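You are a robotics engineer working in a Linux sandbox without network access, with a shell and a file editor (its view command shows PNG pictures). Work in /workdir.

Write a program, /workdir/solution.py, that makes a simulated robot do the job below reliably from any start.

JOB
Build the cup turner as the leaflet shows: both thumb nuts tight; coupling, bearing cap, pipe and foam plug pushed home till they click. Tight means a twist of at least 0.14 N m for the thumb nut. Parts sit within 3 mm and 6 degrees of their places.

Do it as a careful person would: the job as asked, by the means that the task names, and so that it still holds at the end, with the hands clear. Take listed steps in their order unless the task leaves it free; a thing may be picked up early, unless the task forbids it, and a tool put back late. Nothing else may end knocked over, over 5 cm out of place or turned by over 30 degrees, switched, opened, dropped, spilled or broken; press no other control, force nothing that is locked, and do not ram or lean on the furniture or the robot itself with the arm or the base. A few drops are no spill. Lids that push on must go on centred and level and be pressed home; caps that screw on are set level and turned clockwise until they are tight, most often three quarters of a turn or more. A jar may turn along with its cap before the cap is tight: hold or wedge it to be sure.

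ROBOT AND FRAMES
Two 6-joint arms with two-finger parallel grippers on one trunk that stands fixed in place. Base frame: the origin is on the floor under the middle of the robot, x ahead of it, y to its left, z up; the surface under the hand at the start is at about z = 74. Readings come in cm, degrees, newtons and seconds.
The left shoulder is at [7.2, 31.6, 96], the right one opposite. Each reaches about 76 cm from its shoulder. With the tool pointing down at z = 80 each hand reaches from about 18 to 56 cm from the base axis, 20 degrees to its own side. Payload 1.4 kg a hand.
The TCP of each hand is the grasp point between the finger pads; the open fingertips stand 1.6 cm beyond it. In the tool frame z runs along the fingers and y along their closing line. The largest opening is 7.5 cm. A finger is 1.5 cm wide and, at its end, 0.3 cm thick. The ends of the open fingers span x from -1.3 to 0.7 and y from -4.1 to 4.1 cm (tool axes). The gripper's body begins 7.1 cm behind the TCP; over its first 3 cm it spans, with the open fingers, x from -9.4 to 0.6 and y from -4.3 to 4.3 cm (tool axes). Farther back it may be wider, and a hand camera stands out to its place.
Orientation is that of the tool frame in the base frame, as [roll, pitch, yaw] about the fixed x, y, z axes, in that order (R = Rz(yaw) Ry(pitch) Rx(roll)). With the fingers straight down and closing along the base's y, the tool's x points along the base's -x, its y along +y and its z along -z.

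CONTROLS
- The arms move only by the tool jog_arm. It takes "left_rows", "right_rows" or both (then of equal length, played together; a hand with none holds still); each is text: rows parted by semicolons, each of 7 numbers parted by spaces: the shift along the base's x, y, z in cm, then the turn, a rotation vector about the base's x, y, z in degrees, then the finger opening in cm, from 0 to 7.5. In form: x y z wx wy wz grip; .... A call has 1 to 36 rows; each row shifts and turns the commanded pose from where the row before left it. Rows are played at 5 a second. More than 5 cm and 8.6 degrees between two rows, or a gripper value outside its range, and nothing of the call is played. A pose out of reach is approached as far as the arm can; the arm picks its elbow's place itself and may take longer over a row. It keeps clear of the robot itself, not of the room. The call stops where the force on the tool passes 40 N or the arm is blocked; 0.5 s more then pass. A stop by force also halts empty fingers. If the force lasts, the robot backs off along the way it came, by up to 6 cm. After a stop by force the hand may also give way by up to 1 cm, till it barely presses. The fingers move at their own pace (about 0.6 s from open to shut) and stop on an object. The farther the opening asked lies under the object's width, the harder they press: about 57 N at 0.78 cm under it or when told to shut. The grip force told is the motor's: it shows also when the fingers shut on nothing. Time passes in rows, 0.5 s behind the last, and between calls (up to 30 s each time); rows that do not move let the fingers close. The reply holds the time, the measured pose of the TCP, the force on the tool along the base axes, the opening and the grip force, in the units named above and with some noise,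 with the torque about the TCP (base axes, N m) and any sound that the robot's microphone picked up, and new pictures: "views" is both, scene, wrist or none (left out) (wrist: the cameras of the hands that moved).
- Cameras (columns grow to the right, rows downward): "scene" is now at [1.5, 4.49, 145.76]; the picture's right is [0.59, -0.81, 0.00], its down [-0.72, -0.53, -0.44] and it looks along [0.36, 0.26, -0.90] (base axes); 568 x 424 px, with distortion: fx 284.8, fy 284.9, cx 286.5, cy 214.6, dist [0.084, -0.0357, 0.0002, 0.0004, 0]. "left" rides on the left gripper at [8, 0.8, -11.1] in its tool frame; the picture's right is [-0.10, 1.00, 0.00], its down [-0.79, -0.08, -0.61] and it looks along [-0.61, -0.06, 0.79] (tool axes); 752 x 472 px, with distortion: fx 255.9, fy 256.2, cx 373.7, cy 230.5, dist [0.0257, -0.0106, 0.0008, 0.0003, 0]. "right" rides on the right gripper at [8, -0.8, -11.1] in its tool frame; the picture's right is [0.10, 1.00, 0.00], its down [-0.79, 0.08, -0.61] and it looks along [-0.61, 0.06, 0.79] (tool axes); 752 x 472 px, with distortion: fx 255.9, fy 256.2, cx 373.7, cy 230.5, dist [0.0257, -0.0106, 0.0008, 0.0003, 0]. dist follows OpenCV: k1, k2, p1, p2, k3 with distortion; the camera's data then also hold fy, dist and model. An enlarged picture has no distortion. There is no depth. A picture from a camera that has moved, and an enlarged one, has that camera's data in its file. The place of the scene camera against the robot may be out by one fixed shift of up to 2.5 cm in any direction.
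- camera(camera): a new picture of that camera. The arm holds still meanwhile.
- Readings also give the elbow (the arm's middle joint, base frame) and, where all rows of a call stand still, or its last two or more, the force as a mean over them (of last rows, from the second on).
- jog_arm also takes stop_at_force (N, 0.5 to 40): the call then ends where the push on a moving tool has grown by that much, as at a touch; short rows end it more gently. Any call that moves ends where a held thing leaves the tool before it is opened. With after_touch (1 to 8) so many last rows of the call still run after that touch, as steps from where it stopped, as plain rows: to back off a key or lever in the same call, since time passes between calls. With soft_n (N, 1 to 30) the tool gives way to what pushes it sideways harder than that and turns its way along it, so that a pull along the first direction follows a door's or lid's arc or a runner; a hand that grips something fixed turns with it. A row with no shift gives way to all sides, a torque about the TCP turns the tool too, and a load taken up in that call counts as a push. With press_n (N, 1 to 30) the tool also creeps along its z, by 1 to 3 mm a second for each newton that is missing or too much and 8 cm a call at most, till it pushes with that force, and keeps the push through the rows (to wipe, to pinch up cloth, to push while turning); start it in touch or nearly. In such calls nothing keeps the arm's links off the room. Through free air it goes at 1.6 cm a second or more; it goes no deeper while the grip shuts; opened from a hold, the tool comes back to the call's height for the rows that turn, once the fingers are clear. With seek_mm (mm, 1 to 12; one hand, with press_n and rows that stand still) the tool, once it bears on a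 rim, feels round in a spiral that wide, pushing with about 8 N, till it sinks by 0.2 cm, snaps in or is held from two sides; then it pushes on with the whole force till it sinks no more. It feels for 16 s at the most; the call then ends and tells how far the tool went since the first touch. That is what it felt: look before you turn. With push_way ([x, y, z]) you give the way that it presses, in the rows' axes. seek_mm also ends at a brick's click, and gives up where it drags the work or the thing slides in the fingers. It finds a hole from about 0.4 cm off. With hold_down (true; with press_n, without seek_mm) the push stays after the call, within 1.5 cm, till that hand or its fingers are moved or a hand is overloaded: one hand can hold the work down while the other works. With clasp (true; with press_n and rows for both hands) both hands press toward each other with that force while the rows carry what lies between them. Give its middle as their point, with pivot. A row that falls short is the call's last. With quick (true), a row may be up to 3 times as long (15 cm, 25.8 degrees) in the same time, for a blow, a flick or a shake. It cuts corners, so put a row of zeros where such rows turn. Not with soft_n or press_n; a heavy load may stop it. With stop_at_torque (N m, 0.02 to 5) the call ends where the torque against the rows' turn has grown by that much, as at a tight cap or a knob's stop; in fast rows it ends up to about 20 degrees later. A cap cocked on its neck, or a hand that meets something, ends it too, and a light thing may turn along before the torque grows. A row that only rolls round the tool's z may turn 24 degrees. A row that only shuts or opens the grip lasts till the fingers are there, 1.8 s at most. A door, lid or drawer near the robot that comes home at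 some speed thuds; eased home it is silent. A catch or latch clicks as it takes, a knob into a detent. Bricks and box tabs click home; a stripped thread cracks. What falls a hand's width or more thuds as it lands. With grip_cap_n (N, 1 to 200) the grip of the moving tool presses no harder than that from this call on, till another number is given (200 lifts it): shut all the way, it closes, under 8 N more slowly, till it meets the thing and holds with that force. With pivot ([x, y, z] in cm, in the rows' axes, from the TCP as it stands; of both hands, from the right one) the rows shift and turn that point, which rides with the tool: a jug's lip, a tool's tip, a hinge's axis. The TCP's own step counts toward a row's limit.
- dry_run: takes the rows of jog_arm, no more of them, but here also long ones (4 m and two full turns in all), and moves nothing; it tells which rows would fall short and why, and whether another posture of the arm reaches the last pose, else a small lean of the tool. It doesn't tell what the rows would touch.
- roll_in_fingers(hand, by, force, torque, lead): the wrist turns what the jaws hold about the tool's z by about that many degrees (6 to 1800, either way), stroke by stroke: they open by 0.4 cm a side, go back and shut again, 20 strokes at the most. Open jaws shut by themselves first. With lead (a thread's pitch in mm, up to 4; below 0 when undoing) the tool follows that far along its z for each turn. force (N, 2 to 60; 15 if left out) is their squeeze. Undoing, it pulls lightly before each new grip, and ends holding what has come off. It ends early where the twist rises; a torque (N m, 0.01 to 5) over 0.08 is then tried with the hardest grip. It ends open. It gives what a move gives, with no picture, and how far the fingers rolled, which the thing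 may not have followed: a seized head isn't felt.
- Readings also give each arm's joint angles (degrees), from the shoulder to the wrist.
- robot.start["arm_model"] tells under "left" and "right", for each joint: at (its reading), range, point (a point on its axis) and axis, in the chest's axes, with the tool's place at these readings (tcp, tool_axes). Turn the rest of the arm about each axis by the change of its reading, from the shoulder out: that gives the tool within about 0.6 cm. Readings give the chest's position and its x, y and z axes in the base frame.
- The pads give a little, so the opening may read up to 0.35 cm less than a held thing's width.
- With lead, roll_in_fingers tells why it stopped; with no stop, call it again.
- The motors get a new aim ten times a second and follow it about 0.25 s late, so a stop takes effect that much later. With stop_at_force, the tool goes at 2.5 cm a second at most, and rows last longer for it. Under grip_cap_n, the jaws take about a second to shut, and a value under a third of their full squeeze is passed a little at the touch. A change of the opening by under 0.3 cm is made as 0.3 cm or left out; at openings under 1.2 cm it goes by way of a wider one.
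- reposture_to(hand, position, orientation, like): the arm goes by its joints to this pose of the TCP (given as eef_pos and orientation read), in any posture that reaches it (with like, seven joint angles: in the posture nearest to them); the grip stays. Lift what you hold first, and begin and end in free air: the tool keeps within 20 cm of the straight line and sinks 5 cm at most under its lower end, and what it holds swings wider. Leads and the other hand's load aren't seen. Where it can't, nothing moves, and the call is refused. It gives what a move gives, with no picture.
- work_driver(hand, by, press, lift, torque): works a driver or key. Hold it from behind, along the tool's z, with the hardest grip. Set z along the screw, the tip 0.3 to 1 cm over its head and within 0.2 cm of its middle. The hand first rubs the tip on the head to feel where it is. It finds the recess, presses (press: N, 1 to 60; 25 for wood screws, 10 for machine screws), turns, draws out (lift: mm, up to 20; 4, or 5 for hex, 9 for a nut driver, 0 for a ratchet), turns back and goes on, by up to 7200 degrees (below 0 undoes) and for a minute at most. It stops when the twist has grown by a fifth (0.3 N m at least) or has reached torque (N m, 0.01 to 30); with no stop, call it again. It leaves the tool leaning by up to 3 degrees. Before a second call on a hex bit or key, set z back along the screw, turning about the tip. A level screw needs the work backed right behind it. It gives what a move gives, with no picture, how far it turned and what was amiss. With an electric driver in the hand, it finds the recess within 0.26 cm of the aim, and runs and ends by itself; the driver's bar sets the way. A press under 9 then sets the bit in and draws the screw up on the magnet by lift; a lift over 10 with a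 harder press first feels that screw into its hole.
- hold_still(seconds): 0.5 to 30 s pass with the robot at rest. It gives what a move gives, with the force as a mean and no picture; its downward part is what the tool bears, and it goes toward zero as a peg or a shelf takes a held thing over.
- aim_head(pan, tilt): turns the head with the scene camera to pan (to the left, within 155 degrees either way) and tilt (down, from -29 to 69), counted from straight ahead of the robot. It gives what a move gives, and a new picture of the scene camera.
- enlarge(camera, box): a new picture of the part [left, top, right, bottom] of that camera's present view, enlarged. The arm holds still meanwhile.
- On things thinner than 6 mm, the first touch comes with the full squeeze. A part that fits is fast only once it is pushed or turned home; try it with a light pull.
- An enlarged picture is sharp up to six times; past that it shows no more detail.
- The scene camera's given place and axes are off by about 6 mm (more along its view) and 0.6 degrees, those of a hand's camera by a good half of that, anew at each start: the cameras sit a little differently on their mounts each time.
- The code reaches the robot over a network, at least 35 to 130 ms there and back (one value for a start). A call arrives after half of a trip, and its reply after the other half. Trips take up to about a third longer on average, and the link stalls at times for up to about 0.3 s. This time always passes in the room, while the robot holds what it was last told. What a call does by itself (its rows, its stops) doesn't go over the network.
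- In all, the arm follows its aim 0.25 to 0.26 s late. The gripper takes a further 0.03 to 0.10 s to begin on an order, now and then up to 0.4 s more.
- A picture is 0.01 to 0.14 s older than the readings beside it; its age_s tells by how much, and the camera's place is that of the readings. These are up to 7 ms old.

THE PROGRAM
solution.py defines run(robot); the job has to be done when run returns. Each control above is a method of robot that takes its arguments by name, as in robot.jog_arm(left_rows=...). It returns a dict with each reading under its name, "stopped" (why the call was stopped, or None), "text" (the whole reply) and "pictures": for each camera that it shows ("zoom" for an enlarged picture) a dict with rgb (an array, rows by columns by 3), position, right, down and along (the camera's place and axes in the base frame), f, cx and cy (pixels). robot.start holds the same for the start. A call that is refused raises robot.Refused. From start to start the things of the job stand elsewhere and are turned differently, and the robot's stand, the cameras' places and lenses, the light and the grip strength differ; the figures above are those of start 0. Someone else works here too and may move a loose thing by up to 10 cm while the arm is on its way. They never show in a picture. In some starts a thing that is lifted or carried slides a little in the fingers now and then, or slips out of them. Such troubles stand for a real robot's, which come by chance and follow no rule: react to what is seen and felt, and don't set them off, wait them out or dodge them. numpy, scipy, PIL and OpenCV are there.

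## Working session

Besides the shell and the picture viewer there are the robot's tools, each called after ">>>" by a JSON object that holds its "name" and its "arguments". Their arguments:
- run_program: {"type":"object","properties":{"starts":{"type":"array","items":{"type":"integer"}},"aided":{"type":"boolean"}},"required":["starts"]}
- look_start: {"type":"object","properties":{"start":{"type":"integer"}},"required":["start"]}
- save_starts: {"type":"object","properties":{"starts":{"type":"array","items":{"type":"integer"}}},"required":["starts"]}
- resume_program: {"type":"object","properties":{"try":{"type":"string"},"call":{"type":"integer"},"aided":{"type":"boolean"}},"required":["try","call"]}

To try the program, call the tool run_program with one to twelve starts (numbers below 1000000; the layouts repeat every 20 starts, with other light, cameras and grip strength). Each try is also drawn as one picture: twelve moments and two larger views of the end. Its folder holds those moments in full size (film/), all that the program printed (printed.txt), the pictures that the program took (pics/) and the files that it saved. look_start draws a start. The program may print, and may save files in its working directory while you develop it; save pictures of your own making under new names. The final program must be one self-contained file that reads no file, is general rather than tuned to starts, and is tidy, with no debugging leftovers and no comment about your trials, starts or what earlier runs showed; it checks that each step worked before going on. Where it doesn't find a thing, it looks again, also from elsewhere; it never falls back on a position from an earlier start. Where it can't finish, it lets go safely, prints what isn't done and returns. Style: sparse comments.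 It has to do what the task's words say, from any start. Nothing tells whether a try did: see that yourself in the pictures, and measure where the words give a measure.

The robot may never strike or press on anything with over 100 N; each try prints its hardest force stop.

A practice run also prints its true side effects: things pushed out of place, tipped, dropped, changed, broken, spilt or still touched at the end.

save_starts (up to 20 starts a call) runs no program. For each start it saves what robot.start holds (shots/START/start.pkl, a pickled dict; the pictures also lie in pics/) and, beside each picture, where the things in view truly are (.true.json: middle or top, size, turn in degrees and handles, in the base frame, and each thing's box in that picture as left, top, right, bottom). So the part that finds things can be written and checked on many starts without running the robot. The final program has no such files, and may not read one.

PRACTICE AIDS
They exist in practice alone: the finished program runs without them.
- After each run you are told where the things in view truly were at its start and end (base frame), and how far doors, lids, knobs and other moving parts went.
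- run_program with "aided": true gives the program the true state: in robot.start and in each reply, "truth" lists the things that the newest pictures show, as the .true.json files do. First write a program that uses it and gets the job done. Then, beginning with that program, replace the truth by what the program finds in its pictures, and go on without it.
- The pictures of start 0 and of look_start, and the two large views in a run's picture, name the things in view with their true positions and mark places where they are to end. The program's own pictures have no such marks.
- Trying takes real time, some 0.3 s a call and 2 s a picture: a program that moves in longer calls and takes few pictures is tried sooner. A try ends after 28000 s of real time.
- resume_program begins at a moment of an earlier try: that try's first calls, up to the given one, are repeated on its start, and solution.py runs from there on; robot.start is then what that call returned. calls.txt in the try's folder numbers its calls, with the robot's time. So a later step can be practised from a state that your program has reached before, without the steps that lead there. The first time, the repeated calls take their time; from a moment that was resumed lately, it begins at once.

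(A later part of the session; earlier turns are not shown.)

```bash
cd /workdir; cat src/e_arm.py; cat src/c_parts.py
```

```text
# ---------------------------------------------------------------- the arms

LOW, HIGH = np.array([-148, -88, 2, -88, 2, -118]), np.array([173, 118, 165, 88, 178, 118])
TOOL, BACK_OFF = pose((4.4, 0, 16.64)), pose((0, 0, -4.5))
STIFFNESS = np.array([1.4, 1.4, 1.4, 0.18, 0.18, 0.18])  # N m for each degree that a joint is short of its aim
FRICTION = np.array([0.25, 0.8, 0.4, 0.55, 0.45, 0.35])
SLACK = np.array([0.05, 0.07, 0.09, 0.12, 0.14, 0.2])
WIDEST, TIP = 7.5, 1.52
TRUNK = Solids([block((-20, 16.8), (-43.7, 43.7), (78.4, 86.6)), rod(7, 60, 150)]
               + [rod(6.6, 80, 107, pose((6, y, 0))) for y in (-30, 30)])
# Cross-sections of a finger: z, x of the back edge, and y of the inner and outer face
FINGER = [(1.28, -0.45, -0.03, 0.24), (0.98, -0.75, -0.02, 0.37), (0.08, -1.77, 0.03, 0.53), (-1.12, -2.81, 0.1, 0.72),
          (-2.32, -3.86, 0.16, 1.19), (-3.92, -5.5, 0.24, 1.85), (-5, -9.2, 0.3, 2.28), (-5.52, -9.2, 0.33, 2.49),
          (-6.3, -9.2, 0.37, 2.47)]


def finger(sign):
    rings = []
    for z, back, inner, outer in FINGER[::-1]:
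        front = 0.52 if z > 1 else 0.63 - 0.01 * z
        rings.append(np.array([(back, inner, z), (front, inner, z), (front, outer, z), (back, outer, z)]))
    faces = [rings[0][::-1], rings[-1]]
    faces += [np.array([p[i - 1], p[i], q[i], q[i - 1]]) for p, q in zip(rings, rings[1:]) for i in range(4)]
    return Mesh([(face * (1, sign, 1))[::sign] for face in faces])


class Arm(Node):
    """The true pose of a TCP. Its unknowns are the joints' offsets, their sag, and their slack of the moment."""

    def __init__(self, robot, side, belief):
        super().__init__()
        self.robot, self.side, self.belief = robot, side, belief
        self.sign = s = -1 if side == 'left' else 1
        self.shoulder = np.array([6, -30 * s, 96])
        self.joints = [(self.shoulder, 2, s, 0), ((2, 0, 0), 1, 1, 0), ((0, 0, 26.4), 1, 1, 0),
                       ((-6, 0, 24.5), 1, 1, 0), ((0, 0, 7.4), 0, s, 90), ((0, 0, 0), 2, s, 0)]
        self.errors = np.r_[np.zeros(6), 0.5, 0.5, 0.3, np.zeros(6)]
        self.q = self.held = self.exit = None
        self.order = self.width = self.hold = WIDEST
        belief.reset(self, np.r_[1.6, 1.6, 1.6, 2.5, 2.5, 3.2, 0.6, 0.6, 0.6, SLACK])
        self.read(robot.start)
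        self.aim = self.q
        mount = camera_pose({'position': (8, -0.8 * s, -11.1), 'right': (0.098 * s, 0.995, 0),
                             'down': (-0.786, 0.0775 * s, -0.613), 'along': (-0.61, 0.06 * s, 0.79)})
        self.camera = Node(self, mount)
        belief.reset(self.camera, spread(0.32, 0.3))
        self.fingers = {k: finger(k) for k in (1, -1)}
        self.finger_balls = {k: balls(mesh.surface(1.3), 0.0) for k, mesh in self.fingers.items()}
        for rows in self.finger_balls.values():
            rows[:, 3] = np.clip(-0.06 * rows[:, 2], 0, None)
            rows[rows[:, 2] > 1.2, 2] = TIP
        self.body_blocks = [block((-9.5, 0.9), (-4.7, 4.7), (-9.3, -6.3)), rod(3.2, -21, -9, pose((-4.4, 0, 0))),
                            block((-2, 8), (-1.2, 1.2), (-15.5, -11.5))]
        self.body_blocks += carried([block((-1.6, 1.6), (-1.6, 1.6), (-3, 0))], mount)
        self.body = Mesh(box((-9.5, 0.9), (-4.9, 4.9), (-9.3, -6.35)), box((-7.4, -1.4), (-3, 3), (-21, -9)))
        self.body_balls = np.concatenate([
            balls(Mesh(box((-9.2, 0.6), (-4.4, 4.4), (-9, -6.6))).surface(2.6), 0.8),
            balls([(-4.4, 0, z) for z in (-11, -14, -17)], 4.2), balls(apply(mount, [(0, 0, -1.3)]), 2.9),
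            balls([(x, 0, -13.5) for x in (1, 3.5, 6)], 1.8)])
        # Links as (joint, from, to, radius)
        self.links = [(1, (0, 0, 8), (0, 0, 26.4), 5.5), (2, (-4, 0, 0), (-6, 0, 24.5), 4.8),
                      (3, (0, 0, 0), (0, 0, 7.4), 4.5), (3, (0, 0, 7.4), (-6.5, 0, 7.4), 4.2)]

    def frames(self, q):
        T, out = SAME, []
        for k, (offset, axis, sign, zero) in enumerate(self.joints):
            T = T @ shifted(about(axis, sign * (q[..., k] - zero)), offset)
            out.append(T)
        return out

    def forward(self, q):
        return self.frames(q)[-1] @ TOOL

    def inverse(self, T):
        """Joint angles for tool poses; not a number where the pose is too far."""
        wrist = T @ inv(TOOL)
        x, y, z = np.moveaxis(wrist[..., :3, 3] - self.shoulder, -1, 0)
        swing = np.arctan2(y, x) / RAD
        M = about(2, -swing) @ wrist
        pitch = np.arctan2(M[..., 0, 2], M[..., 2, 2]) % (2 * np.pi)
        u, v, forearm = np.hypot(x, y) - 2 - 7.4 * np.sin(pitch), z - 7.4 * np.cos(pitch), np.hypot(6, 24.5)
        cosine = (u * u + v * v - 26.4 ** 2 - forearm ** 2) / (2 * 26.4 * forearm)
        bend = np.arccos(np.where(np.abs(cosine) < 1, cosine, np.nan))
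        upper = (np.arctan2(u, v) - np.arctan2(forearm * np.sin(bend), 26.4 + forearm * np.cos(bend))) / RAD
        elbow = (bend + np.arctan2(6, 24.5)) / RAD
        return np.stack([self.sign * swing, upper, elbow, pitch / RAD - upper - elbow,
                         90 - self.sign * np.arcsin(np.clip(M[..., 1, 2], -1, 1)) / RAD,
                         self.sign * np.arctan2(M[..., 1, 0], M[..., 1, 1]) / RAD], -1)

    def error_slopes(self, q):
        """How the unknowns add to the joint readings; sag goes with each joint's lever."""
        levers = np.sin(np.cumsum(q[..., 1:4], -1) * RAD) * (1.0, 0.9, 0.7)
        S = np.tile(np.c_[np.eye(6), np.zeros((6, 3)), np.eye(6)], q.shape[:-1] + (1, 1))
        S[..., [1, 2, 3], [6, 7, 8]] = np.cumsum(levers[..., ::-1], -1)[..., ::-1] - (1.5, 0.9, 0.1)
        return S

    def true(self, q):
        return q + self.error_slopes(q) @ self.errors

    def readings_for(self, T):
        true = self.inverse(T)
        return true - self.error_slopes(true - self.errors[:6]) @ self.errors

    def ease(self, T):
        """How far the joints stay from their limits, and the elbow from being straight."""
        q = self.readings_for(T)
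        return np.nan_to_num(np.minimum(np.minimum(q - LOW, HIGH - q).min(-1), q[..., 2] - 26), nan=-99)

    def play(self, lost=False):
        return np.r_[np.full(6, 1.2 * lost), np.zeros(3), 2 * SLACK]

    def estimate(self):
        return self.errors

    def correct(self, estimate, step):
        self.errors = estimate + step
        self.local = self.forward(self.true(self.q))

    def twists(self):
        columns = []
        for T, (_, axis, sign, _) in zip(self.frames(self.true(self.q)), self.joints):
            columns.append(np.r_[np.cross(T[:3, 3], T[:3, axis]) * RAD, T[:3, axis]] * sign)
        return np.array(columns).T @ self.error_slopes(self.q)

    def read(self, reply):
        R = Rotation.from_euler('xyz', reply[self.side + '_orientation'], degrees=True).as_matrix()
        q = self.inverse(pose(reply[self.side + '_eef_pos'], R))
        if np.isnan(q).any():
            q = np.delete(reply[self.side + '_joint angles'], 2)
        keep = 1 if self.q is None else np.exp(-norm(q - self.q) / 25)
        self.belief.fade(self.slot[9:], keep, SLACK)
        self.q, self.opening = q, reply[self.side + '_gripper_width']
        self.force, self.moment = np.array(reply[self.side + '_ft_force']), np.array(reply[self.side + '_moment'])
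        self.correct(self.errors * np.r_[np.ones(9), np.full(6, keep)], 0)

    def finger_items(self):
        return [Item(mesh, self, pose((0, k * self.opening / 2, 0))) for k, mesh in self.fingers.items()]

    def hand_balls(self, opening):
        fingers = [rows + (0, k * opening / 2, 0, 0) for k, rows in self.finger_balls.items()]
        return np.concatenate(fingers + [self.body_balls])

    def link_balls(self, q):
        frames = self.frames(q)
        return np.concatenate([balls(apply(frames[k], np.linspace(a, b, int(norm(np.subtract(a, b)) / 5) + 2)), r)
                               for k, a, b, r in self.links])

    def hand_blocks(self, opening):
        hand, levels, half = list(self.body_blocks), (TIP, 1, 0.55, 0.1, -0.5, -1.1, -2.3, -3.9, -6.3), opening / 2
        zs, backs, _, outers = np.array(FINGER[::-1]).T
        for k, (upper, lower) in itertools.product((1, -1), zip(levels, levels[1:])):
            across = k * half, k * (half + np.interp(lower, zs, outers))
            hand.append(block((np.interp(lower, zs, backs), 0.65), across, (lower, upper)))
        return hand

    @functools.cache
    def outline(self, opening):
        return Solids(self.hand_blocks(opening))

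    def link_blocks(self, q):
        frames = self.frames(q)
        return [rod(r - 0.7, -3, norm(np.subtract(b, a)) + 3, frames[k] @ pose(a, between(Z, np.subtract(b, a))))
                for k, a, b, r in self.links]

    def blocks(self):
        return carried(self.hand_blocks(self.opening), self.T) + self.link_blocks(self.true(self.q))

    def line(self, T, pace=1.0, start=None):
        """Joint readings along a straight move to the pose T, in steps of about pace."""
        start = self.T if start is None else start
        step = gap(start, T)
        n = int(max(norm(step[:3]), norm(step[3:]) / 2.5) / pace) + 1
        return self.readings_for(np.array([nudged(start, step * (k + 1) / n) for k in range(n)]))

    def aims(self, path):
        """Commands for a path of joint readings, each joint led by its friction."""
        last, way, out = self.q, np.zeros(6), []
        for q in path:
            moves = np.abs(q - last) > 0.15
            way = np.where(moves, np.sign(q - last), way)
            last = np.where(moves, q, last)
            out.append(q + way * FRICTION)
        return out

    def give(self, q, point, force):
        """How far the aims have to lie beyond the joints for a push with that force at that point."""
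        torques = [sign * (T[..., :3, axis] * np.cross(point - T[..., :3, 3], force)).sum(-1) / 100
                   for T, (_, axis, sign, _) in zip(self.frames(q), self.joints)]
        return np.stack(torques, -1) / STIFFNESS

    def strides(self, start, aim, length):
        step = gap(self.forward(start), self.forward(aim)) / length
        return int(max(norm(step[:3]) / 4.6, norm(step[3:]) / 8)) + 1

    def rows(self, start, aim, count):
        poses = self.forward(np.linspace(start, aim, count + 1))
        return [' '.join(f'{v:.4f}' for v in (*gap(a, b), min(self.order, WIDEST))) for a, b in zip(poses, poses[1:])]


# ---------------------------------------------------------------- the parts, each with x along the pipe and z up

LEVEL = pose(R=[[0, 0, 1], [1, 0, 0], [0, 1, 0]])
HALF_TURN = about(2, [0, 180])
ANY_ROLL = about(0, np.arange(0, 360, 15))
Grip = namedtuple('Grip', 'T width cost opening', defaults=[0, None])


def grips(point, closing, width, depths=(0.5,), cost=0.0):
    """Tool poses all round a closing line; depths tell how far beyond the TCP that line lies."""
    start = pose(point, between(Y, closing))
    return [Grip(start @ T @ flip @ pose((0, 0, -depth)), width, cost + 0.6 * k)
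            for T in about(1, np.arange(0, 360, 15)) for flip in HALF_TURN for k, depth in enumerate(depths)]


def rest(up, height):
    return pose((0, 0, height), between(up, Z))


class Shape:
    """twins: turns that change nothing. rests: the ways it can lie. top: the height at which others may lie on it."""

    def __init__(self, mesh, blocks, rests, holds=(), twins=(SAME,), colour='grey', painted=None, top=0):
        self.mesh, self.blocks, self.rests, self.colour, self.top = mesh, blocks, rests, colour, top
        self.grips, self.twins = list(holds), np.array(twins)
        self.balls = balls(mesh.surface(max(1.0, mesh.radius / 4)), 0.0)
        self.painted = mesh.corners if painted is None else painted
        self.blob = np.sqrt(np.prod(np.sort(np.ptp(self.painted, axis=0))[1:])) / 2
        self.level = apply(rests[0], self.painted.mean(0))[2] + 1.5 * (not top)
        self.sunk = apply(rests[0], mesh.corners)[:, 2].min() < -1
        self.stands = [T for T in rests if abs(apply(T, mesh.corners)[:, 2].min()) < 0.2]
        self.lies = self.distinct([yaw @ T for T in rests for yaw in about(2, np.arange(0, 360, 10))], 8)

    def apart(self, A, B):
        """The least angle between the poses A and B, of which there may be many."""
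        traces = np.einsum('...ij,kij->...k', np.asarray(B)[..., :3, :3], (A @ self.twins)[:, :3, :3])
        return np.arccos(min((traces.max() - 1) / 2, 1)) / RAD

    def slant(self, T):
        """How far a pose leans from the nearest way to lie."""
        return angle((T @ self.twins)[:, None, 2, :3], np.array(self.rests)[:, 2, :3]).min()

    def distinct(self, poses, degrees):
        kept = poses[:1]
        for T in poses[1:]:
            if self.apart(T, [U for U in kept if abs(U[2, 3] - T[2, 3]) < 0.3] or [T @ turn(99 * (X + Y + Z))]) > degrees:
                kept.append(T)
        return kept

    def leans(self):
        """Ways to lie aslant, as on the edge of a board."""
        slants = [turn(a * axis) for axis in (X, Y) for a in (-18, 18, -40, 40)[:2 + 2 * (self.mesh.radius < 2)]]
        poses = [yaw @ slant @ T for T in self.rests[:3] for slant in slants for yaw in about(2, np.arange(0, 360, 15))]
        return [pose((0, 0, -apply(pose(R=T[:3, :3]), self.mesh.corners)[:, 2].min()), T[:3, :3])
                for T in self.distinct([pose(R=T[:3, :3]) for T in poses], 12)]


def upright(thickness, top, radius, mouth, stud, stud_top):
    half = [(2.3, -1.5), (2.5, -1.3), (2.5, 0), (5, 0), (5, top - 0.4), (4.6, top), (radius + mouth, top),
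            (radius, top - mouth)]
    arc = [(radius * np.cos(a), 7.5 - radius * np.sin(a)) for a in np.linspace(0, np.pi, 13)]
    xs, pin = (-thickness / 2, thickness / 2), [(0, top - 0.3), (0.3, top - 0.3), (0.3, stud_top - 0.08),
                                                (0.22, stud_top), (0, stud_top)]
    mesh = Mesh(prism(half + arc + [(-y, z) for y, z in half[::-1]], *xs, LEVEL),
                *[lathe(pin, pose((0, y, 0)), 16) for y in (-stud, stud)])
    blocks = [block(xs, (-2.5, 2.5), (-1.5, 0)), block(xs, (-5, 5), (0, 7.5 - radius))]
    for s in (-1, 1):
        blocks += [block(xs, (s * radius, s * 5), (0, top)), rod(0.3, top, stud_top, pose((0, s * stud, 0)))]
    prong = (radius + 5) / 2
    holds = grips((0, prong - 0.3, 6.5), X, thickness) + grips((0, prong, 7.5), X, thickness, cost=0.5)
    holds += grips((0, 0, 4.6), X, thickness, cost=-0.5) + grips((0, prong, 8.2), Y, 5 - radius, (0.7,), 3)
    return Shape(mesh, blocks, [SAME, rest(X, thickness / 2), rest(Y, 5)], holds, HALF_TURN, 'wood')


def beam(width, length, height, holes, top_radius, low_radius, colour):
    size = [(-v / 2, v / 2) for v in (width, length, height)]
    rings = [(np.array([0, y, s * height / 2]), s * Z, r)
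             for y in (-holes, holes) for s, r in ((1, top_radius), (-1, low_radius))]
    holds = grips((0, 0, 0), X, width, (1.1, 1.4)) + grips((0, 0, 0), Z, height, (1.1, 1.4), 1)
    for axis, size_across in ((X, width), (Z, height)):
        holds += grips((0, 0.27 * length, 0), axis, size_across, (1.1, 1.4), 2.5)
    rests = [rest(Z, height / 2), rest(X, width / 2)] + [rest(-Z, height / 2)] * (top_radius != low_radius)
    return Shape(Mesh(box(*size), rings=rings), [block(*size)], rests, holds, HALF_TURN, colour)


def make_base():
    hollows = [((-12.45, -10.55), (-2.55, 2.55), 1.7), ((-1.15, 0.15), (-2.55, 2.55), 1.7),
               ((2.89, 14.09), (-2.92, 2.92), 0.4)]
    blocks = [block((-15, 15), (s * 2.9, s * 6), (0, 2.1)) for s in (-1, 1)]
    for x0, x1, top in ((-15, -12.45, 2.1), (-12.45, -10.55, 0.4), (-10.55, 2.89, 2.1), (2.89, 15, 1.7)):
        blocks.append(block((x0, x1), (-3, 3), (0, top)))
    return Shape(Mesh(plate((-15, 15), (-6, 6), (0.3, 2.1), hollows)), blocks, [SAME], colour='wood', top=2.1)


def make_motor():
    body = [(0, -1.2), (2.7, -1.2), (2.7, -1.03), (2.46, -1.03), (2.46, 1.16), (0, 1.16)]
    shaft = [(0, 1), (0.35, 1), (0.35, 2.7), (0.25, 2.8), (0, 2.8)]
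    ears = [((0.99, 1.16), ys, (-0.58, 0.58)) for ys in ((2.42, 3.3), (-3.3, -2.42))]
    mesh = Mesh(lathe(body, LEVEL), lathe(shaft, LEVEL, 20), *[box(*ear) for ear in ears])
    blocks = [rod(2.46, -1.2, 1.16, LEVEL), rod(2.7, -1.2, -1.03, LEVEL), rod(0.35, 1, 2.8, LEVEL)]
    holds = grips((-0.02, 0, 1.5), X, 2.36, (0.6, 0.9)) + grips((-0.2, 0, 0), Z, 5.4, (0.8,), 3)
    rests = [pose((0, 0, 3.2)), rest(X, 1.2)] + [pose((0, 0, 2.55), rot(6 * Y) @ rot(roll * X)) for roll in (0, -45, 45)]
    return Shape(mesh, blocks + [block(*ear) for ear in ears], rests, holds, about(0, [0, 180]))


def make_nut():
    profile = [(0, -0.65), (0.75, -0.65), (0.75, -0.2), (1.12, -0.2), (1.12, 0.59), (1.06, 0.65), (0, 0.65)]
    mesh = Mesh(lathe(profile), rings=[(0.65 * Z, Z, 0.34), (-0.65 * Z, -Z, 0.43)])
    holds = grips((0, 0, 0.22), Y, 2.2, (0.85, 1.1, 1.28)) + grips((0, 0, 0), Z, 1.3, (1.0,), 2)[:2]
    return Shape(mesh, [rod(1.1, -0.2, 0.65), rod(0.75, -0.65, 0)], [rest(Z, 0.65), rest(-Z, 0.65), rest(X, 1.1)],
                 holds, about(2, np.arange(0, 360, 15)), 'gold')


def make_coupling():
    profile = [(0, -0.6), (0.37, -0.6), (0.37, -1.65), (0.52, -1.8), (1.25, -1.8), (1.35, -1.7), (1.35, 1.8),
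               (1.25, 1.8), (1.1, 1.65), (1.1, 0), (0, 0)]
    return Shape(Mesh(lathe(profile, LEVEL)), [rod(1.35, -1.8, 1.8, LEVEL)],
                 [rest(Z, 1.35), rest(X, 1.8), rest(-X, 1.8)], grips((0.3, 0, 0), Y, 2.7, (0.8, 1.05)), ANY_ROLL)


def make_bush():
    half = [(1.14, -0.76), (1.29, -0.91), (1.8, -0.91), (1.8, -0.66), (1.45, -0.66)]
    profile = half + [(r, -z) for r, z in half[::-1]] + half[:1]
    holds = grips((0, 0, 0.9), X, 1.82) + grips((0, 0, 0), Y, 3.6, (0.9,), 3)
    return Shape(Mesh(lathe(profile, LEVEL)), [rod(1.8, -0.91, 0.91, LEVEL)], [rest(Z, 1.8), rest(X, 0.91)], holds,
                 [a @ b for a in ANY_ROLL for b in HALF_TURN])


def make_pipe():
    profile = [(0.8, -10), (0.97, -10), (1.07, -9.9), (1.07, 9.9), (0.97, 10), (0.8, 10), (0.8, -10)]
    band = [(1.02, 2.7), (1.075, 2.7), (1.075, 5.7), (1.02, 5.7)]
    holds = grips((1, 0, 0), Y, 2.14, (0.7, 1.0)) + grips((4, 0, 0), Y, 2.14, (0.7, 1.0), 1.5)
    return Shape(Mesh(lathe(profile, LEVEL, 28), lathe(band, LEVEL, 28)), [rod(1.07, -10, 10, LEVEL)],
                 [rest(Z, 1.07)], holds, ANY_ROLL, 'blue', Mesh(lathe(band, LEVEL, 12)).corners)


def make_foam():
    profile = [(0, 1.2), (1.09, 1.2), (1.09, -2.6), (1.29, -2.8), (2.7, -2.8), (2.9, -2.6), (2.9, 1.6), (2.4, 2.8),
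               (0, 2.8)]
    holds = [Grip(pose((0, 0, 2.9), rot(90 * Z) @ rot(180 * Y)) @ flip, 5.6, 0) for flip in HALF_TURN]
    return Shape(Mesh(lathe(profile, LEVEL)), [rod(2.9, -2.8, 2.8, LEVEL)], [rest(Z, 2.9), rest(X, 2.8), rest(-X, 2.8)],
                 holds, ANY_ROLL, 'green')


def make_tray():
    size = (-5.5, 5.5), (-2.8, 2.8), (-0.9, 0.9)
    holds = grips((0, 0, 0.2), Y, 5.6, (0.9, 1.2)) + grips((3, 0, 0.2), Y, 5.6, (0.9, 1.2), 1.5)
    holds += grips((0, 1.8, 0), Z, 1.8, cost=4) + grips((5.35, 0, 0.45), X, 0.3, (0.95,), 4)
    holds += grips((0, 2.65, 0.45), Y, 0.3, (0.95,), 2.5) + grips((2.5, 2.65, 0.45), Y, 0.3, (0.95,), 3.5)
    holds += grips((-2.5, 2.65, 0.45), Y, 0.3, (0.95,), 3.5)
    blocks = [block(*size[:2], (-0.9, -0.55))]
    for s in (-1, 1):
        blocks += [block((s * 5.2, s * 5.5), *size[1:]), block(size[0], (s * 2.5, s * 2.8), size[2])]
    return Shape(Mesh(plate(*size, [((-5.2, 5.2), (-2.5, 2.5), 1.45)])), blocks,
                 [rest(Z, 0.9), rest(-Z, 0.9), rest(Y, 2.8)], holds, HALF_TURN, 'pink')


def make_board():
    size = (-12, 12), (-14, 14), (0, 1.8)
    return Shape(Mesh(box(*size)), [block(*size)], [SAME], twins=HALF_TURN, colour='dark', top=1.8)


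def make_leaflet():
    lean = turn(-29 * X)
    sheet = Mesh([apply(lean, face) for face in box((-21, 21), (0, 0.05), (1.1, 30.8))])
    shape = Shape(sheet, carried([block((-22, 22), (-0.5, 12), (0, 31.5))], lean), [SAME], colour='print')
    shape.lies = list(about(2, np.arange(-130, -49, 5)))
    return shape


# Where the holders of the two parts boards keep a part, and the room that their rails take up
KITS = [{'pipe upright': (-1, 6, 1.8), 'motor upright': (-8, 6, 1.8), 'motor': (6.33, 6, 5)},
        {'pipe': (0, 9.5, 2.87), 'foam plug': (-6.7, 1.5, 4.7), 'coupling': (1.5, 1.5, 3.15), 'bush': (8.5, 1.5, 3.6)}]
HOLDERS = {name: kit for kit in KITS for name in kit}
RAILS = {'motor': [block((5.5, 7.2), (4.1, 7.9), (1.8, 3))], 'foam plug': [block((-9, -4.4), (-0.6, 3.6), (1.8, 2.25))],
         'pipe': [block((x - 1, x + 1), (7.3, 11.7), (1.8, 2.25)) for x in (-7, 7)],
         'coupling': [block((0.3, 2.7), (-1.2, 4.2), (1.8, 2.25))], 'bush': [block((7.3, 9.7), (-1.5, 4.5), (1.8, 2.25))]}


def make_shapes():
    board, nut = make_board(), make_nut()
    return {
        'base': make_base(), 'leaflet': make_leaflet(), 'first board': board, 'second board': board,
        'pipe upright': upright(1.2, 9.0, 1.5, 0.1, 3.0, 10.0),
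        'motor upright': upright(1.8, 9.85, 2.53, 0.2, 3.7, 12.05),
        'motor': make_motor(), 'pipe': make_pipe(), 'foam plug': make_foam(), 'coupling': make_coupling(),
        'bush': make_bush(), 'drip tray': make_tray(), 'bearing cap': beam(1.2, 8, 1.4, 3.0, 0.31, 0.41, 'red'),
        'clamp bar': beam(1.8, 10, 1.2, 3.7, 0.36, 0.36, 'brown'), 'first nut': nut, 'second nut': nut,
    }
```

```bash
cd /workdir; cat dev/sec.sh dev/hooks.py dev/t8.py dev/build.py; dev/sec.sh 042_start31 600 650 200
```

```text
#!/bin/bash
# usage: sec.sh run from to [width] ; log lines between two call numbers, without picture lines unless P=1
awk -v A=$2 -v B=$3 -v W=${4:-170} -v P=${P:-0} '/^\[[0-9]+ /{ n=substr($1,2)+0; if (n>=A && n<=B && $0 !~ /CHECKPOINT (inspect|holes)|refit|solution.py|\] stroke|\] back|\] tighten/ && (P || $0 !~ / pic[0-9]+ /)) print substr($0,1,W) }' /workdir/runs/$1/log.txt | sed 's/; the commanded pose is now the measured one//; s/  */ /g'
# ---- development hooks
import pickle, time, os, traceback
from PIL import Image
np.set_printoptions(precision=2, suppress=True, linewidth=170)
DEV = dict(n=0, calls=0, t=0.0, save=True, log=[], t0=time.time(), views=[], shots=0)

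def fmt(v):
    if isinstance(v, (float, np.floating)): return f'{v:.2f}'
    if isinstance(v, (tuple, list)): return '(' + ' '.join(map(fmt, v)) + ')'
    return str(v)
def say(*a):
    line = f"[{DEV['calls']} {DEV['t']:.0f}s] " + ' '.join(map(fmt, a))
    if a[0] == 'TROUBLE': DEV.setdefault('troubles', []).append(f"{DEV['calls']}:{a[1]}")
    if DEV.get('offline'): return print(line)
    with open('log.txt', 'a') as f: f.write(line + '\n')

def overlay(pic, tracks):
    im = pic.rgb.copy()
    for t in tracks:
        w = t.match(1.1)[1] if hasattr(t, 'offsets') else np.ones(len(t.pixels))
        for p, n, a in zip(t.pixels, t.normal, w):
            d = np.array([-n[1], n[0]])
            cv2.line(im, tuple(((p - d) * 16).astype(int).tolist()), tuple(((p + d) * 16).astype(int).tolist()),
                     (0, 255, 0) if a > 0.35 else (255, 0, 255), 1, cv2.LINE_AA, 4)
    return im

SHORT = {'motor upright': 'MU', 'pipe upright': 'PU', 'first board': 'B1', 'second board': 'B2', 'drip tray': 'tray', 'clamp bar': 'bar', 'first nut': 'n1', 'second nut': 'n2', 'bearing cap': 'cap', 'foam plug': 'foam', 'coupling': 'coup', 'left': 'L', 'right': 'R'}
def nm(n):
    k = getattr(n, 'name', getattr(n, 'side', 'table'))
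    return SHORT.get(k, k)

_register = Scene.register
def register(self, pic, *a, **k):
    t = time.time()
    before = {n: inv(pic.node.T) @ n.T for n in self.known()}
    scores = _register(self, pic, *a, **k)
    DEV['n'] += 1
    cam = [k for k, v in self.cameras.items() if v is pic.node][0]
    txt = ' '.join(f"{nm(n)}:{s[0]:.2f}/{s[1]}" + (f"({norm((inv(pic.node.T) @ n.T - before[n])[:3, 3]):.2f})" if n in before else '') for n, s in scores.items())
    say(f"  pic{DEV['n']} {cam} x{pic.f[0] / self.lenses[cam].f[0]:.1f} {time.time() - t:.1f}s", txt)
    DEV['views'].append(dict(n=DEV['n'], shot=getattr(pic, 'shot', None), cam=cam, T=pic.node.T, things={t.name: t.T for t in self.known()}, offsets={t.name: t.item.offset for t in self.known()}, q=[a.true(a.q) for a in self.arms], opening=[a.opening for a in self.arms], scores={nm(n): v for n, v in scores.items()}))
    if DEV['save']:
        others = self.items()
        tr = [t for t in (Track(pic, i, others) for i in others if i.node in scores and i.mesh is not getattr(i.node, 'body', 0)) if t.count]
        for t in tr: t.scan(3)
        Image.fromarray(overlay(pic, tr)).save(f"v{DEV['n']:03d}.jpg", quality=88)
    return scores
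Scene.register = register

_pinit = Picture.__init__
def pinit(self, *a):
    _pinit(self, *a); self.shot = DEV['shots']
Picture.__init__ = pinit

_call = Scene.call
def call(self, name, **k):
    if len(DEV.get('troubles', [])) > globals().get('MAXT', 3) or DEV['t'] > globals().get('MAXS', 2500): raise RuntimeError('dev stop')
    r = _call(self, name, **k)
    DEV['calls'] += 1
    DEV['shots'] += name in ('camera', 'enlarge', 'aim_head')
    DEV['t'] = r.get('t', DEV['t'])
    DEV['last'] = r if 't' in r else DEV.get('last')
    DEV['log'].append((name, k, {a: b for a, b in r.items() if a not in ('pictures', 'truth')}))
    extra = [l for l in r.get('text', '').split('\n') if l and not l.startswith(('left_', 'right_', 't:', 'chest', 'head pan', 'truth', 'left joints', 'right joints'))]
    if name not in ('camera', 'enlarge', 'aim_head') and ([l for l in extra if not l.startswith('stops so far')]): say('   ', name, ' | '.join(l for l in extra if not l.startswith('stops so far'))[:400])
    return r
Scene.call = call

def from_truth(s):
    tr = {}
    for t in s.robot.start['truth']: tr.setdefault(t['name'], []).append(t)
    def put(name, T, sg=(0.2, 0.2, 0.03, 0.2, 0.2, 1.5)): s.put(s.things[name], s.table, T, np.array(sg))
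    def at(n, z=None, k=0):
        t = tr[n][k]
        return pose((*t['centre'][:2], t['centre'][2] if z is None else z), rot(t['yaw'] * Z))
    put('base', at('turner base', 74))
    M, P = at('motor parts board', 74), at('pipe parts board', 74)
    put('first board', M); put('second board', P)
    for n, B, p in (('motor upright', M, (-8, 6, 1.8)), ('pipe upright', M, (-1, 6, 1.8)), ('motor', M, (6.33, 6, 5.0)),
                    ('coupling', P, (1.5, 1.5, 3.15)), ('bush', P, (8.5, 1.5, 3.6)), ('foam plug', P, (-6.7, 1.5, 4.7)), ('pipe', P, (0, 9.5, 2.87))):
        put(n, B @ pose(p), (0.25, 0.25, 0.04, 1, 1, 1.5))
    for n, m, k in (('drip tray', 'drip tray', 0), ('clamp bar', 'clamp bar', 0), ('first nut', 'thumb nut', 0), ('second nut', 'thumb nut', 1)):
        if m in tr and len(tr[m]) > k: put(n, at(m, k=k), (0.2, 0.2, 0.05, 0.5, 0.5, 1.5))

def tool(p, yaw=0, lean=0, side=0):
    return pose(p, rot(yaw * Z) @ rot(side * X) @ rot((180 - lean) * Y))

def key(s, n):
    if n is None: return None
    if isinstance(n, Thing): return n.name
    for k, v in (('left', s.left), ('right', s.right), ('table', s.table), ('head', s.head), ('trunk', s.head.parent.parent), ('lcam', s.left.camera), ('rcam', s.right.camera)):
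        if v is n: return k
def unkey(s, k):
    return s.things.get(k) or {None: None, 'left': s.left, 'right': s.right, 'table': s.table, 'head': s.head, 'trunk': s.head.parent.parent, 'lcam': s.left.camera, 'rcam': s.right.camera}[k]
def simple(o): return {k: v for k, v in vars(o).items() if isinstance(v, (bool, int, float, str, np.ndarray, np.floating)) or v is None}
def checkpoint(s, label):
    D = dict(start=DEV['start'], P=s.belief.P, mount=s.head.parent.local, calls=DEV['calls'], n=DEV['n'], scene=simple(s),
             nodes=[(key(s, n), key(s, n.parent) if isinstance(n, Thing) else None, simple(n)) for n in s.belief.nodes],
             held=[key(s, a.held) for a in s.arms], done=getattr(s, 'done', []), kits={k: (KITS.index(t.kit[0]), t.kit[1]) for k, t in s.things.items() if t.kit}, offsets={k: t.item.offset for k, t in s.things.items()})
    if not os.path.exists('start.pkl'): pickle.dump(dict(D['start']), open('start.pkl', 'wb'))
    del D['start']
    pickle.dump(D, open(f'ck_{DEV["calls"]}.pkl', 'wb')); say('CHECKPOINT', label)
def begin(robot, cls):
    if 'RESUME' not in globals():
        DEV['start'] = robot.start
        return cls(robot)
    return restore(robot, cls, *RESUME)
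def restore(robot, cls, run, call):
    D = pickle.load(open(f'/workdir/runs/{run}/ck_{call}.pkl', 'rb')); D['start'] = pickle.load(open(f'/workdir/runs/{run}/start.pkl', 'rb'))
    class R: start = D['start']; Refused = KeyError
    s = cls(R); s.robot = robot; DEV.update(start=D['start'], calls=D['calls'], n=D['n'])
    s.belief.P, s.head.parent.local, s.belief.nodes = D['P'], D['mount'], []
    vars(s).update(D['scene'])
    for k, p, v in D['nodes']:
        n = unkey(s, k); vars(n).update(v); s.belief.nodes.append(n)
        if p: n.parent = unkey(s, p)
    for k, o in D.get('offsets', {}).items(): s.things[k].item = Item(s.things[k].shape.mesh, s.things[k], o)
    s.done = list(D.get('done', []))
    for k, (i, flip) in D.get('kits', {}).items(): s.things[k].kit = KITS[i], flip
    for a, k in zip(s.arms, D['held']):
        a.held = unkey(s, k); q = a.q
        if robot is not None: a.read(robot.start); say('resumed', a.q - q)
    if robot is None: s.robot = R
    else: robot.start.update({k: v for k, v in D['start'].items() if k.endswith('eef_pos')})
    return s

def run(robot):
    try:
        main(robot)
    except Exception:
        say(traceback.format_exc()[-1200:]); print(traceback.format_exc()[-300:])
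    finally:
        pickle.dump(DEV['log'], open('log.pkl', 'wb')); pickle.dump((DEV['views'], DEV['shots']), open('views.pkl', 'wb'))
        print('done', f"{time.time() - DEV['t0']:.0f}s real, cpu {time.process_time():.0f}")

def truth(s, *names, cam='scene'):
    if cam: s.picture(cam)
    r = s.call('hold_still', seconds=0.5)
    return [(x['name'].split()[-1], x['centre'], x.get('yaw'), x.get('tilt')) for x in r.get('truth', []) if any(n in x['name'] for n in names)]

def spy(kind, s, thing, pic, aim):
    if DEV.get('offline'): return
    DEV['spied'] = DEV.get('spied', 0) + 1
    checkpoint(s, kind)
    pickle.dump(dict(ck=DEV['calls'], thing=thing.name, aim=aim, cam=[k for k, v in s.cameras.items() if v is pic.node][0], rgb=cv2.imencode('.png', pic.rgb)[1], f=pic.f, centre=pic.centre, dist=pic.dist), open(f"spy{DEV['spied']:02d}.pkl", 'wb'))

TN = {'base': 'turner base', 'motor': 'geared motor', 'first nut': 'thumb nut', 'second nut': 'thumb nut', 'coupling': 'shaft coupling', 'bush': 'bearing bush', 'pipe': 'banded pipe', 'foam plug': 'green foam plug', 'first board': 'board', 'second board': 'board'}
def report(s, tr, th):
    if not th.known: return f'{nm(th)}:MISSING'
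    if th.name == 'leaflet': return ''
    c = apply(th.T, th.shape.mesh.middle); ts = [t for t in tr if t['name'].endswith(TN.get(th.name, th.name))]
    if not ts: return f'{nm(th)}:notruth'
    t = min(ts, key=lambda t: norm(c[:2] - t['centre'][:2])); ref = s.things['base']; tb = [x for x in tr if x['name'] == 'turner base'][0]
    d = norm(c[:2] - t['centre'][:2] - (ref.T[:2, 3] - tb['centre'][:2]) * (th is not ref)); dz = c[2] - t['centre'][2]
    bad = d > 1.2 + (th is ref) or abs(dz) > 0.8; ex = ''
    if th.name in ('base', 'drip tray', 'clamp bar', 'first board', 'second board'): bad |= abs(wrap(heading(th.T[:3, 0]) - t['yaw'], 360 if th is ref else 180)) > 5
    if th.name in ('motor', 'coupling', 'foam plug', 'pipe'): bad |= abs(wrap(heading(th.T[:3, 0]) + 90)) > 30
    if 'nut' in th.name or th.name in ('bearing cap', 'drip tray', 'clamp bar'): bad |= abs(angle(th.T[:3, 2], Z) - t['tilt']) > 10; ex = f"t{angle(th.T[:3, 2], Z):.0f}/{t['tilt']}"
    if 'upright' in th.name: bad |= angle(th.T[:3, 2], Z) > 5
    return f'{nm(th)}:BAD d{d:.1f} z{dz:.1f} y{heading(th.T[:3, 0]):.0f} {ex}' if bad else ''
def main(robot):
    s = begin(robot, Builder)
    try:
        if not s.done and 'RESUME' not in globals(): s.prepare()
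        elif not s.done and globals().get('PREP'):
            s.survey = lambda: None; s.prepare()
        s.build()
    except Trouble as t:
        say('GAVE UP', t); print('GAVE UP', t)
    finally:
        print(f"t={DEV['t']:.0f}", 'done:', len(s.done), 'troubles:', DEV.get('troubles'))
    s.retire()
import sys,glob
src=''.join(open(f).read() for f in sorted(glob.glob('/workdir/src/*.py')))
for f in sys.argv[1:]:
    if '=' in f: src+='\n'+f+'\n'
    else: src+='\n\n'+open('/workdir/dev/'+f+'.py').read()
compile(src,'solution.py','exec')
open('/workdir/solution.py','w').write(src)
print(len(src.splitlines()),'lines')
[600 1315s] press 13 -0.12 [ 0.03 -0.2 0.01] [-0.2 -0.8 4.5] None
[601 1317s] press 15 -0.08 [ 0. -0.22 0.02] [-1.3 -1.4 7.6] None
[602 1318s] press 17 -0.07 [-0.13 -0.25 0.02] [-0.7 -1.2 8.5] None
[603 1320s] press 19 -0.03 [-0.09 -0.25 0.02] [-0.2 2.1 11.3] None
[604 1321s] press 21 0.03 [-0.12 -0.35 0.03] [-1. 0.3 11.5] None
[605 1323s] press 23 0.03 [-0.11 -0.34 0.03] [ 0.1 3. 15.7] None
[606 1324s] press 25 0.08 [-0.12 -0.37 0.03] [ 0.8 3.6 18.7] None
[607 1326s] press 27 0.13 [-0.1 -0.55 0.04] [-1.1 0.1 18.9] None
[608 1328s] press 29 0.16 [-0.15 -0.43 0.03] [-1.4 -1. 19.7] None
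[609 1329s] press 31 0.32 [-0.18 -0.52 0.04] [-0.6 0.9 22.8] None
[610 1331s] press 33 0.39 [-0.2 -0.87 0.06] [-1. -1.2 25.1] None
[613 1335s] TROUBLE the bearing cap does not click
[615 1337s] ways bearing cap target (0 1) ((4.11 right False))
[618 1346s] again False (PU bush)
[618 1346s] hold [-0.02 0. 0.02 0.05 -0.03 0.11] 0.00
[628 1375s] try 0 [0. 0. 0.] 1.16
[629 1377s] fed 0.96 [-1.4 -1.7 1.2] [-0. 0.21 0.96]
[630 1379s] try 1 [-0.04 0.04 -0. ] 1.19
[631 1381s] fed 0.95 [-0.5 -0.3 3.2] [-0.02 0.25 0.95]
[632 1383s] try 2 [ 0.01 -0.08 0. ] 1.21
[633 1385s] fed 0.20 [-2. -5.3 -0.4] [ 0.49 -0.24 0.2 ]
[634 1387s] press 5 0.60 [-0.02 -0.22 0. ] [-0.1 1.2 2.3] None
[635 1388s] press 7 0.66 [ 0.01 -0.18 0. ] [-1.2 -0.4 4.9] None
[636 1390s] press 9 0.68 [-0.04 -0.15 0. ] [-0.6 -1.2 6.2] None
[637 1391s] press 11 0.72 [-0.04 -0.2 0. ] [0. 0.7 8.7] None
[638 1393s] press 13 0.75 [-0.05 -0.2 0. ] [-0.8 1. 11.4] None
[639 1394s] press 15 0.82 [-0.08 -0.28 0. ] [-2.2 -3.1 11.3] None
[640 1396s] press 17 0.87 [-0.18 -0.26 0. ] [-1.3 -2.7 13.1] None
[641 1398s] press 19 0.87 [-0.07 -0.22 0. ] [-0.1 1.5 16.9] None
[642 1399s] jog_arm heard: snap
[642 1399s] press 21 0.99 [-0.17 -0.24 0. ] [-0.4 -0.3 18.2] None
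[649 1407s] bearing cap sits [-0.01 -0. -0.02 0.19 -0.27 0.81]
[649 1407s] CHECKPOINT pipe
[649 1407s] ways pipe target (2 56) ((7.84 right False))
```

```bash
cd /workdir; dev/sec.sh 042_start31 525 599 150 | grep -v "again\|hold \[" | head -70
```

```text
[525 1178s] press 15 -0.09 [-0.2 -0.33 0.03] [-1.7 -3.5 5.5] None
[526 1180s] press 17 -0.04 [-0.22 -0.36 0.03] [-3. -1.9 8. ] None
[527 1181s] press 19 -0.01 [-0.26 -0.38 0.04] [-0.3 2.8 13. ] None
[528 1183s] press 21 0.05 [-0.28 -0.35 0.03] [-1.7 0.6 13.1] None
[529 1184s] press 23 0.10 [-0.29 -0.44 0.04] [-3.4 -3.5 13.7] None
[530 1186s] press 25 0.14 [-0.25 -0.45 0.04] [-3.9 -3.7 14.8] None
[531 1187s] press 27 0.16 [-0.25 -0.48 0.04] [-4.8 -2.6 17.8] None
[532 1189s] press 29 0.25 [-0.27 -0.52 0.05] [-3. 2.2 22.4] None
[533 1191s] press 31 0.24 [-0.24 -0.51 0.05] [-5. -2.1 22.5] None
[534 1192s] press 33 0.43 [-0.26 -0.74 0.06] [-3.6 2. 25.9] None
[537 1196s] TROUBLE the bearing cap does not click
[539 1199s] ways bearing cap target (0 1) ((4.10 right False))
[553 1240s] try 0 [0. 0. 0.] 1.53
[554 1243s] fed 0.15 [0.3 2.1 1.8] [ 0.09 -0.06 0.15]
[555 1245s] press 5 0.61 [-0.09 -0.05 0. ] [-2. -3.6 3.2] None
[556 1246s] press 7 0.62 [-0.09 -0.07 0. ] [0.5 0.3 5. ] None
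[557 1248s] press 9 0.66 [-0.05 -0.08 0. ] [-0.9 2.6 8.7] None
[558 1250s] press 11 0.73 [-0.04 -0.17 0. ] [-1. -1.5 8.8] None
[559 1251s] press 13 0.72 [-0.02 -0.2 0. ] [-0.2 4.3 12.6] None
[560 1253s] press 15 0.76 [-0.09 -0.2 0. ] [ 0.4 0.1 12. ] None
[561 1254s] press 17 0.85 [-0.05 -0.21 0. ] [-0.6 0.9 16. ] None
[562 1256s] press 19 0.89 [-0.05 -0.26 0. ] [-1.3 2. 17.6] None
[563 1257s] press 21 0.93 [-0.1 -0.31 0. ] [-1. 2.3 19.5] None
[564 1259s] press 23 0.94 [-0.14 -0.32 0. ] [-1.5 -1.7 20.4] None
[565 1260s] press 25 1.06 [-0.17 -0.44 0. ] [-1.2 -1.2 23. ] None
[566 1261s] jog_arm right hand out of reach, approached as far as the arm can: row 1 (row 1: the arm would meet the robot's body; short by 1.3 cm 
[566 1261s] press 27 1.15 [-0.21 -0.45 0.01] [-1.5 -0.6 24.1] None
[567 1262s] jog_arm right hand out of reach, approached as far as the arm can: row 1 (row 1: the arm would meet the robot's body; short by 1.9 cm 
[567 1262s] press 29 1.15 [-0.22 -0.45 0.01] [-1.1 -1.5 23.3] None
[574 1275s] press 5 0.59 [-0.16 -0.24 0.02] [-0.5 -3.2 -0.6] None
[575 1277s] press 7 0.62 [-0.05 -0.23 0.01] [-2.3 -4.5 0.5] None
[576 1278s] press 9 0.62 [-0.1 -0.14 0.01] [0.5 0.4 4. ] None
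[577 1280s] press 11 0.72 [-0.03 -0.32 0.02] [-3.6 -5.5 4.4] None
[578 1282s] press 13 0.75 [-0.11 -0.29 0.02] [-2. -0.5 9.2] None
[579 1283s] press 15 0.81 [-0.08 -0.41 0.02] [-1.5 -2. 10.7] None
[580 1285s] press 17 0.83 [-0.07 -0.51 0.03] [-1. 1.2 12.1] None
[581 1286s] press 19 0.86 [-0.06 -0.5 0.03] [-0.2 3.6 16.9] None
[582 1288s] press 21 0.92 [-0.08 -0.55 0.03] [-1.6 -2.5 17.3] None
[583 1289s] press 23 0.93 [-0.15 -0.53 0.03] [ 0.8 -0.3 19.2] None
[584 1291s] press 25 0.98 [-0.1 -0.54 0.03] [-1.9 -1.8 20.8] None
[585 1292s] jog_arm right hand out of reach, approached as far as the arm can: row 1 (row 1: the arm would meet the robot's body; short by 0.9 cm 
[585 1292s] press 27 1.15 [-0.27 -0.59 0.04] [-1. -1.4 23.6] None
[586 1292s] jog_arm right hand out of reach, approached as far as the arm can: row 1 (row 1: the arm would meet the robot's body; short by 2.0 cm 
[586 1292s] press 29 1.15 [-0.29 -0.58 0.04] [ 0.3 -0.7 24.3] None
[587 1293s] jog_arm right hand out of reach, approached as far as the arm can: row 1 (row 1: the arm would meet the robot's body; short by 1.9 cm 
[587 1293s] press 31 1.16 [-0.29 -0.58 0.04] [-1.1 -1. 23.4] None
[594 1306s] press 5 -1.34 [-0.01 0.13 -0.01] [-0.7 -1.7 0. ] None
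[595 1307s] press 7 -2.11 [-0.26 -0.13 0.01] [-0.4 -3.1 -0.4] None
[596 1309s] press 7 -1.47 [-0.38 -0.45 0.04] [0.5 1.3 0.3] None
[597 1310s] press 9 -1.31 [-0.3 -0.17 0.02] [0.7 2.2 0.3] None
[598 1312s] press 9 -0.49 [-0.52 -0.56 0.05] [0.1 1.7 0.9] None
[599 1314s] press 11 -0.22 [ 0.04 -0.06 0. ] [-1.1 0.3 1.6] None
```

```bash
cd /workdir; dev/sec.sh 042_start22 505 580 170 | grep -v "again\|hold \[" | head -80
```

```text
[506 1124s] gripped bearing cap 1.20 1.06 [ 0.02 -0.07 -0. -0.05 0.07 -0.19]
[509 1134s] ways bearing cap target (0 1) ((3.31 right False))
[518 1159s] try 0 [0. 0. 0.] 1.31
[519 1162s] fed 0.97 [-1.1 -3.1 2.2] [-0.07 0.04 0.97]
[520 1164s] try 1 [-0.04 0.04 -0. ] 1.61
[521 1166s] fed 1.01 [1.2 2.9 4.7] [-0.14 -0. 1.01]
[522 1168s] try 2 [ 0.01 -0.08 0. ] 1.13
[523 1170s] fed 0.17 [1.1 2.5 2.9] [ 0.04 -0.09 0.17]
[524 1172s] press 5 0.54 [-0.02 -0.2 0. ] [1.3 2.4 1.4] None
[525 1173s] press 7 0.66 [-0.11 -0.09 0. ] [-0.9 0. 4.8] None
[526 1175s] press 9 0.69 [-0.22 -0.08 0. ] [-1.3 -1.8 6.4] None
[527 1176s] press 11 0.78 [-0.1 -0.14 0. ] [-0.5 0.6 9.5] None
[528 1178s] press 13 0.85 [-0.32 0.05 0. ] [ 0.8 -1.5 11. ] None
[529 1180s] press 15 0.89 [-0.2 -0.08 0. ] [-0.4 0.6 13.3] None
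[530 1181s] press 17 0.99 [-0.24 -0.22 0. ] [-1.4 -1.8 13.9] None
[531 1183s] press 19 1.02 [-0.21 -0.12 0. ] [ 0. 1.1 18.7] None
[532 1184s] press 21 1.09 [-0.32 -0.17 0. ] [-0.2 -0.8 19.5] None
[533 1186s] press 23 1.33 [-0.38 -0.26 0.01] [-0.3 1. 21.5] None
[534 1187s] press 25 1.44 [-0.39 -0.28 0.01] [-1.1 -1.3 25. ] None
[535 1189s] press 25 1.87 [-0.45 -0.33 0.01] [-1.5 -1.8 25.8] None
[536 1190s] press 27 1.96 [-0.45 -0.23 0.01] [-2.6 -2.2 25.7] None
[537 1192s] jog_arm right hand out of reach, approached as far as the arm can: row 1 (row 1: the arm would meet the robot's body; short by 0.8 cm and 1.0 degrees) | s
[537 1192s] press 29 0.63 [ 0.12 0.2 -0. ] [-1. -0.5 1.1] None
[541 1202s] press 5 0.70 [-0.14 0. 0. ] [-0.1 2.3 7.5] None
[542 1203s] press 7 0.77 [-0.27 0.04 0. ] [ 0.2 -0.2 7.9] None
[543 1205s] press 9 0.85 [-0.14 -0.04 0. ] [ 0.9 0.9 11.9] None
[544 1206s] press 11 0.89 [-0.32 0.09 0. ] [ 0.5 0.3 14. ] None
[545 1208s] press 13 0.95 [-0.23 0.06 0. ] [ 0.6 2.1 16.5] None
[546 1210s] press 15 1.03 [-0.26 -0.04 0. ] [-1.1 -0.3 18.3] None
[547 1211s] press 17 1.21 [-0.27 -0.06 0.01] [ 0.7 1.5 21.8] None
[548 1213s] press 19 1.32 [-0.37 -0.13 0.01] [-1. 1.3 24.6] None
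[549 1214s] press 21 1.42 [-0.36 -0.17 0.01] [-1.2 0.6 25.4] None
[550 1216s] press 21 1.76 [-0.41 -0.21 0.01] [-2.2 0.9 26.4] None
[551 1218s] press 23 1.96 [-0.41 -0.26 0.02] [-3.2 -0.1 27.3] None
[552 1220s] jog_arm stopped in row 5 (right hand): the arm was blocked (hand on something outside)
[552 1220s] press 25 0.68 [ 0.05 0.09 -0. ] [-1.1 -1.3 4. ] None
[553 1222s] press 25 2.06 [-0.41 -0.3 0.02] [-1.3 2. 28.6] None
[554 1223s] jog_arm stopped in row 3 (right hand): the arm was blocked (hand on something outside)
[554 1223s] press 27 0.77 [ 0.09 0.09 -0. ] [-2.8 -4. 4.1] None
[555 1225s] jog_arm stopped in row 8 (right hand): the arm was blocked (hand on something outside)
[555 1225s] press 29 0.74 [ 0.1 0.07 -0. ] [-1.4 -0.7 4.9] None
[556 1227s] jog_arm right hand out of reach, approached as far as the arm can: row 4 (row 4: the arm would meet the robot's body; short by 1.0 cm and 2.0 degrees) | s
[556 1227s] press 31 0.77 [ 0.05 0.13 -0.01] [-1.1 -0.5 6.1] None
[560 1237s] press 5 0.67 [-0.13 -0.06 0.01] [1.2 3.5 8.9] None
[561 1239s] press 7 0.74 [-0.19 -0.04 0. ] [ 1.3 3.8 10.1] None
[562 1240s] press 9 0.80 [-0.17 -0.06 0.01] [ 1.4 2.8 13.3] None
[563 1242s] press 11 0.90 [-0.11 -0.2 0.01] [-1.4 -0.8 12.6] None
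[564 1243s] press 13 1.00 [-0.3 -0.16 0.01] [-2.2 -4. 14.6] None
[565 1245s] press 15 1.03 [-0.12 -0.22 0.02] [-0.6 -1.2 17.4] None
[566 1246s] press 17 1.21 [-0.2 -0.31 0.02] [-0.5 1.3 20.6] None
[567 1248s] press 19 1.32 [-0.25 -0.35 0.03] [-0.1 0.8 23.2] None
[568 1250s] press 21 1.39 [-0.29 -0.34 0.03] [-1.3 -1.7 24.1] None
[569 1251s] press 21 1.73 [-0.31 -0.33 0.02] [-1.6 -1.7 26.4] None
[570 1253s] press 23 1.90 [-0.33 -0.25 0.02] [-1.3 -1.2 27.4] None
[571 1254s] jog_arm stopped in row 5 (right hand): the arm was blocked (hand on something outside)
[571 1254s] press 25 0.69 [ 0.12 -0.18 0.01] [-1.7 -1.5 3.5] None
[572 1256s] press 25 2.04 [-0.39 -0.48 0.04] [-1.7 -0.2 27.9] None
[573 1257s] jog_arm stopped in row 3 (right hand): the arm was blocked (hand on something outside)
[573 1257s] press 27 0.74 [ 0.03 -0.2 0.01] [-0.7 -6. 3.2] None
[574 1260s] jog_arm stopped in row 8 (right hand): the arm was blocked (hand on something outside)
[574 1260s] press 29 0.71 [ 0.11 -0.24 0.01] [-0.5 -2.5 1.2] None
[575 1261s] jog_arm stopped in row 6 (right hand): the arm was blocked (hand on something outside)
[575 1261s] press 31 0.73 [ 0.08 -0.24 0.01] [-2.1 -2.7 1.1] None
[576 1263s] jog_arm stopped in row 6 (right hand): the arm was blocked (hand on something outside)
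[576 1263s] press 33 0.73 [ 0.09 -0.27 0.02] [-2.3 -4.1 1.5] None
[576 1263s] TROUBLE the bearing cap does not click
[578 1266s] ways bearing cap target (0 1) ((3.52 right False))
```

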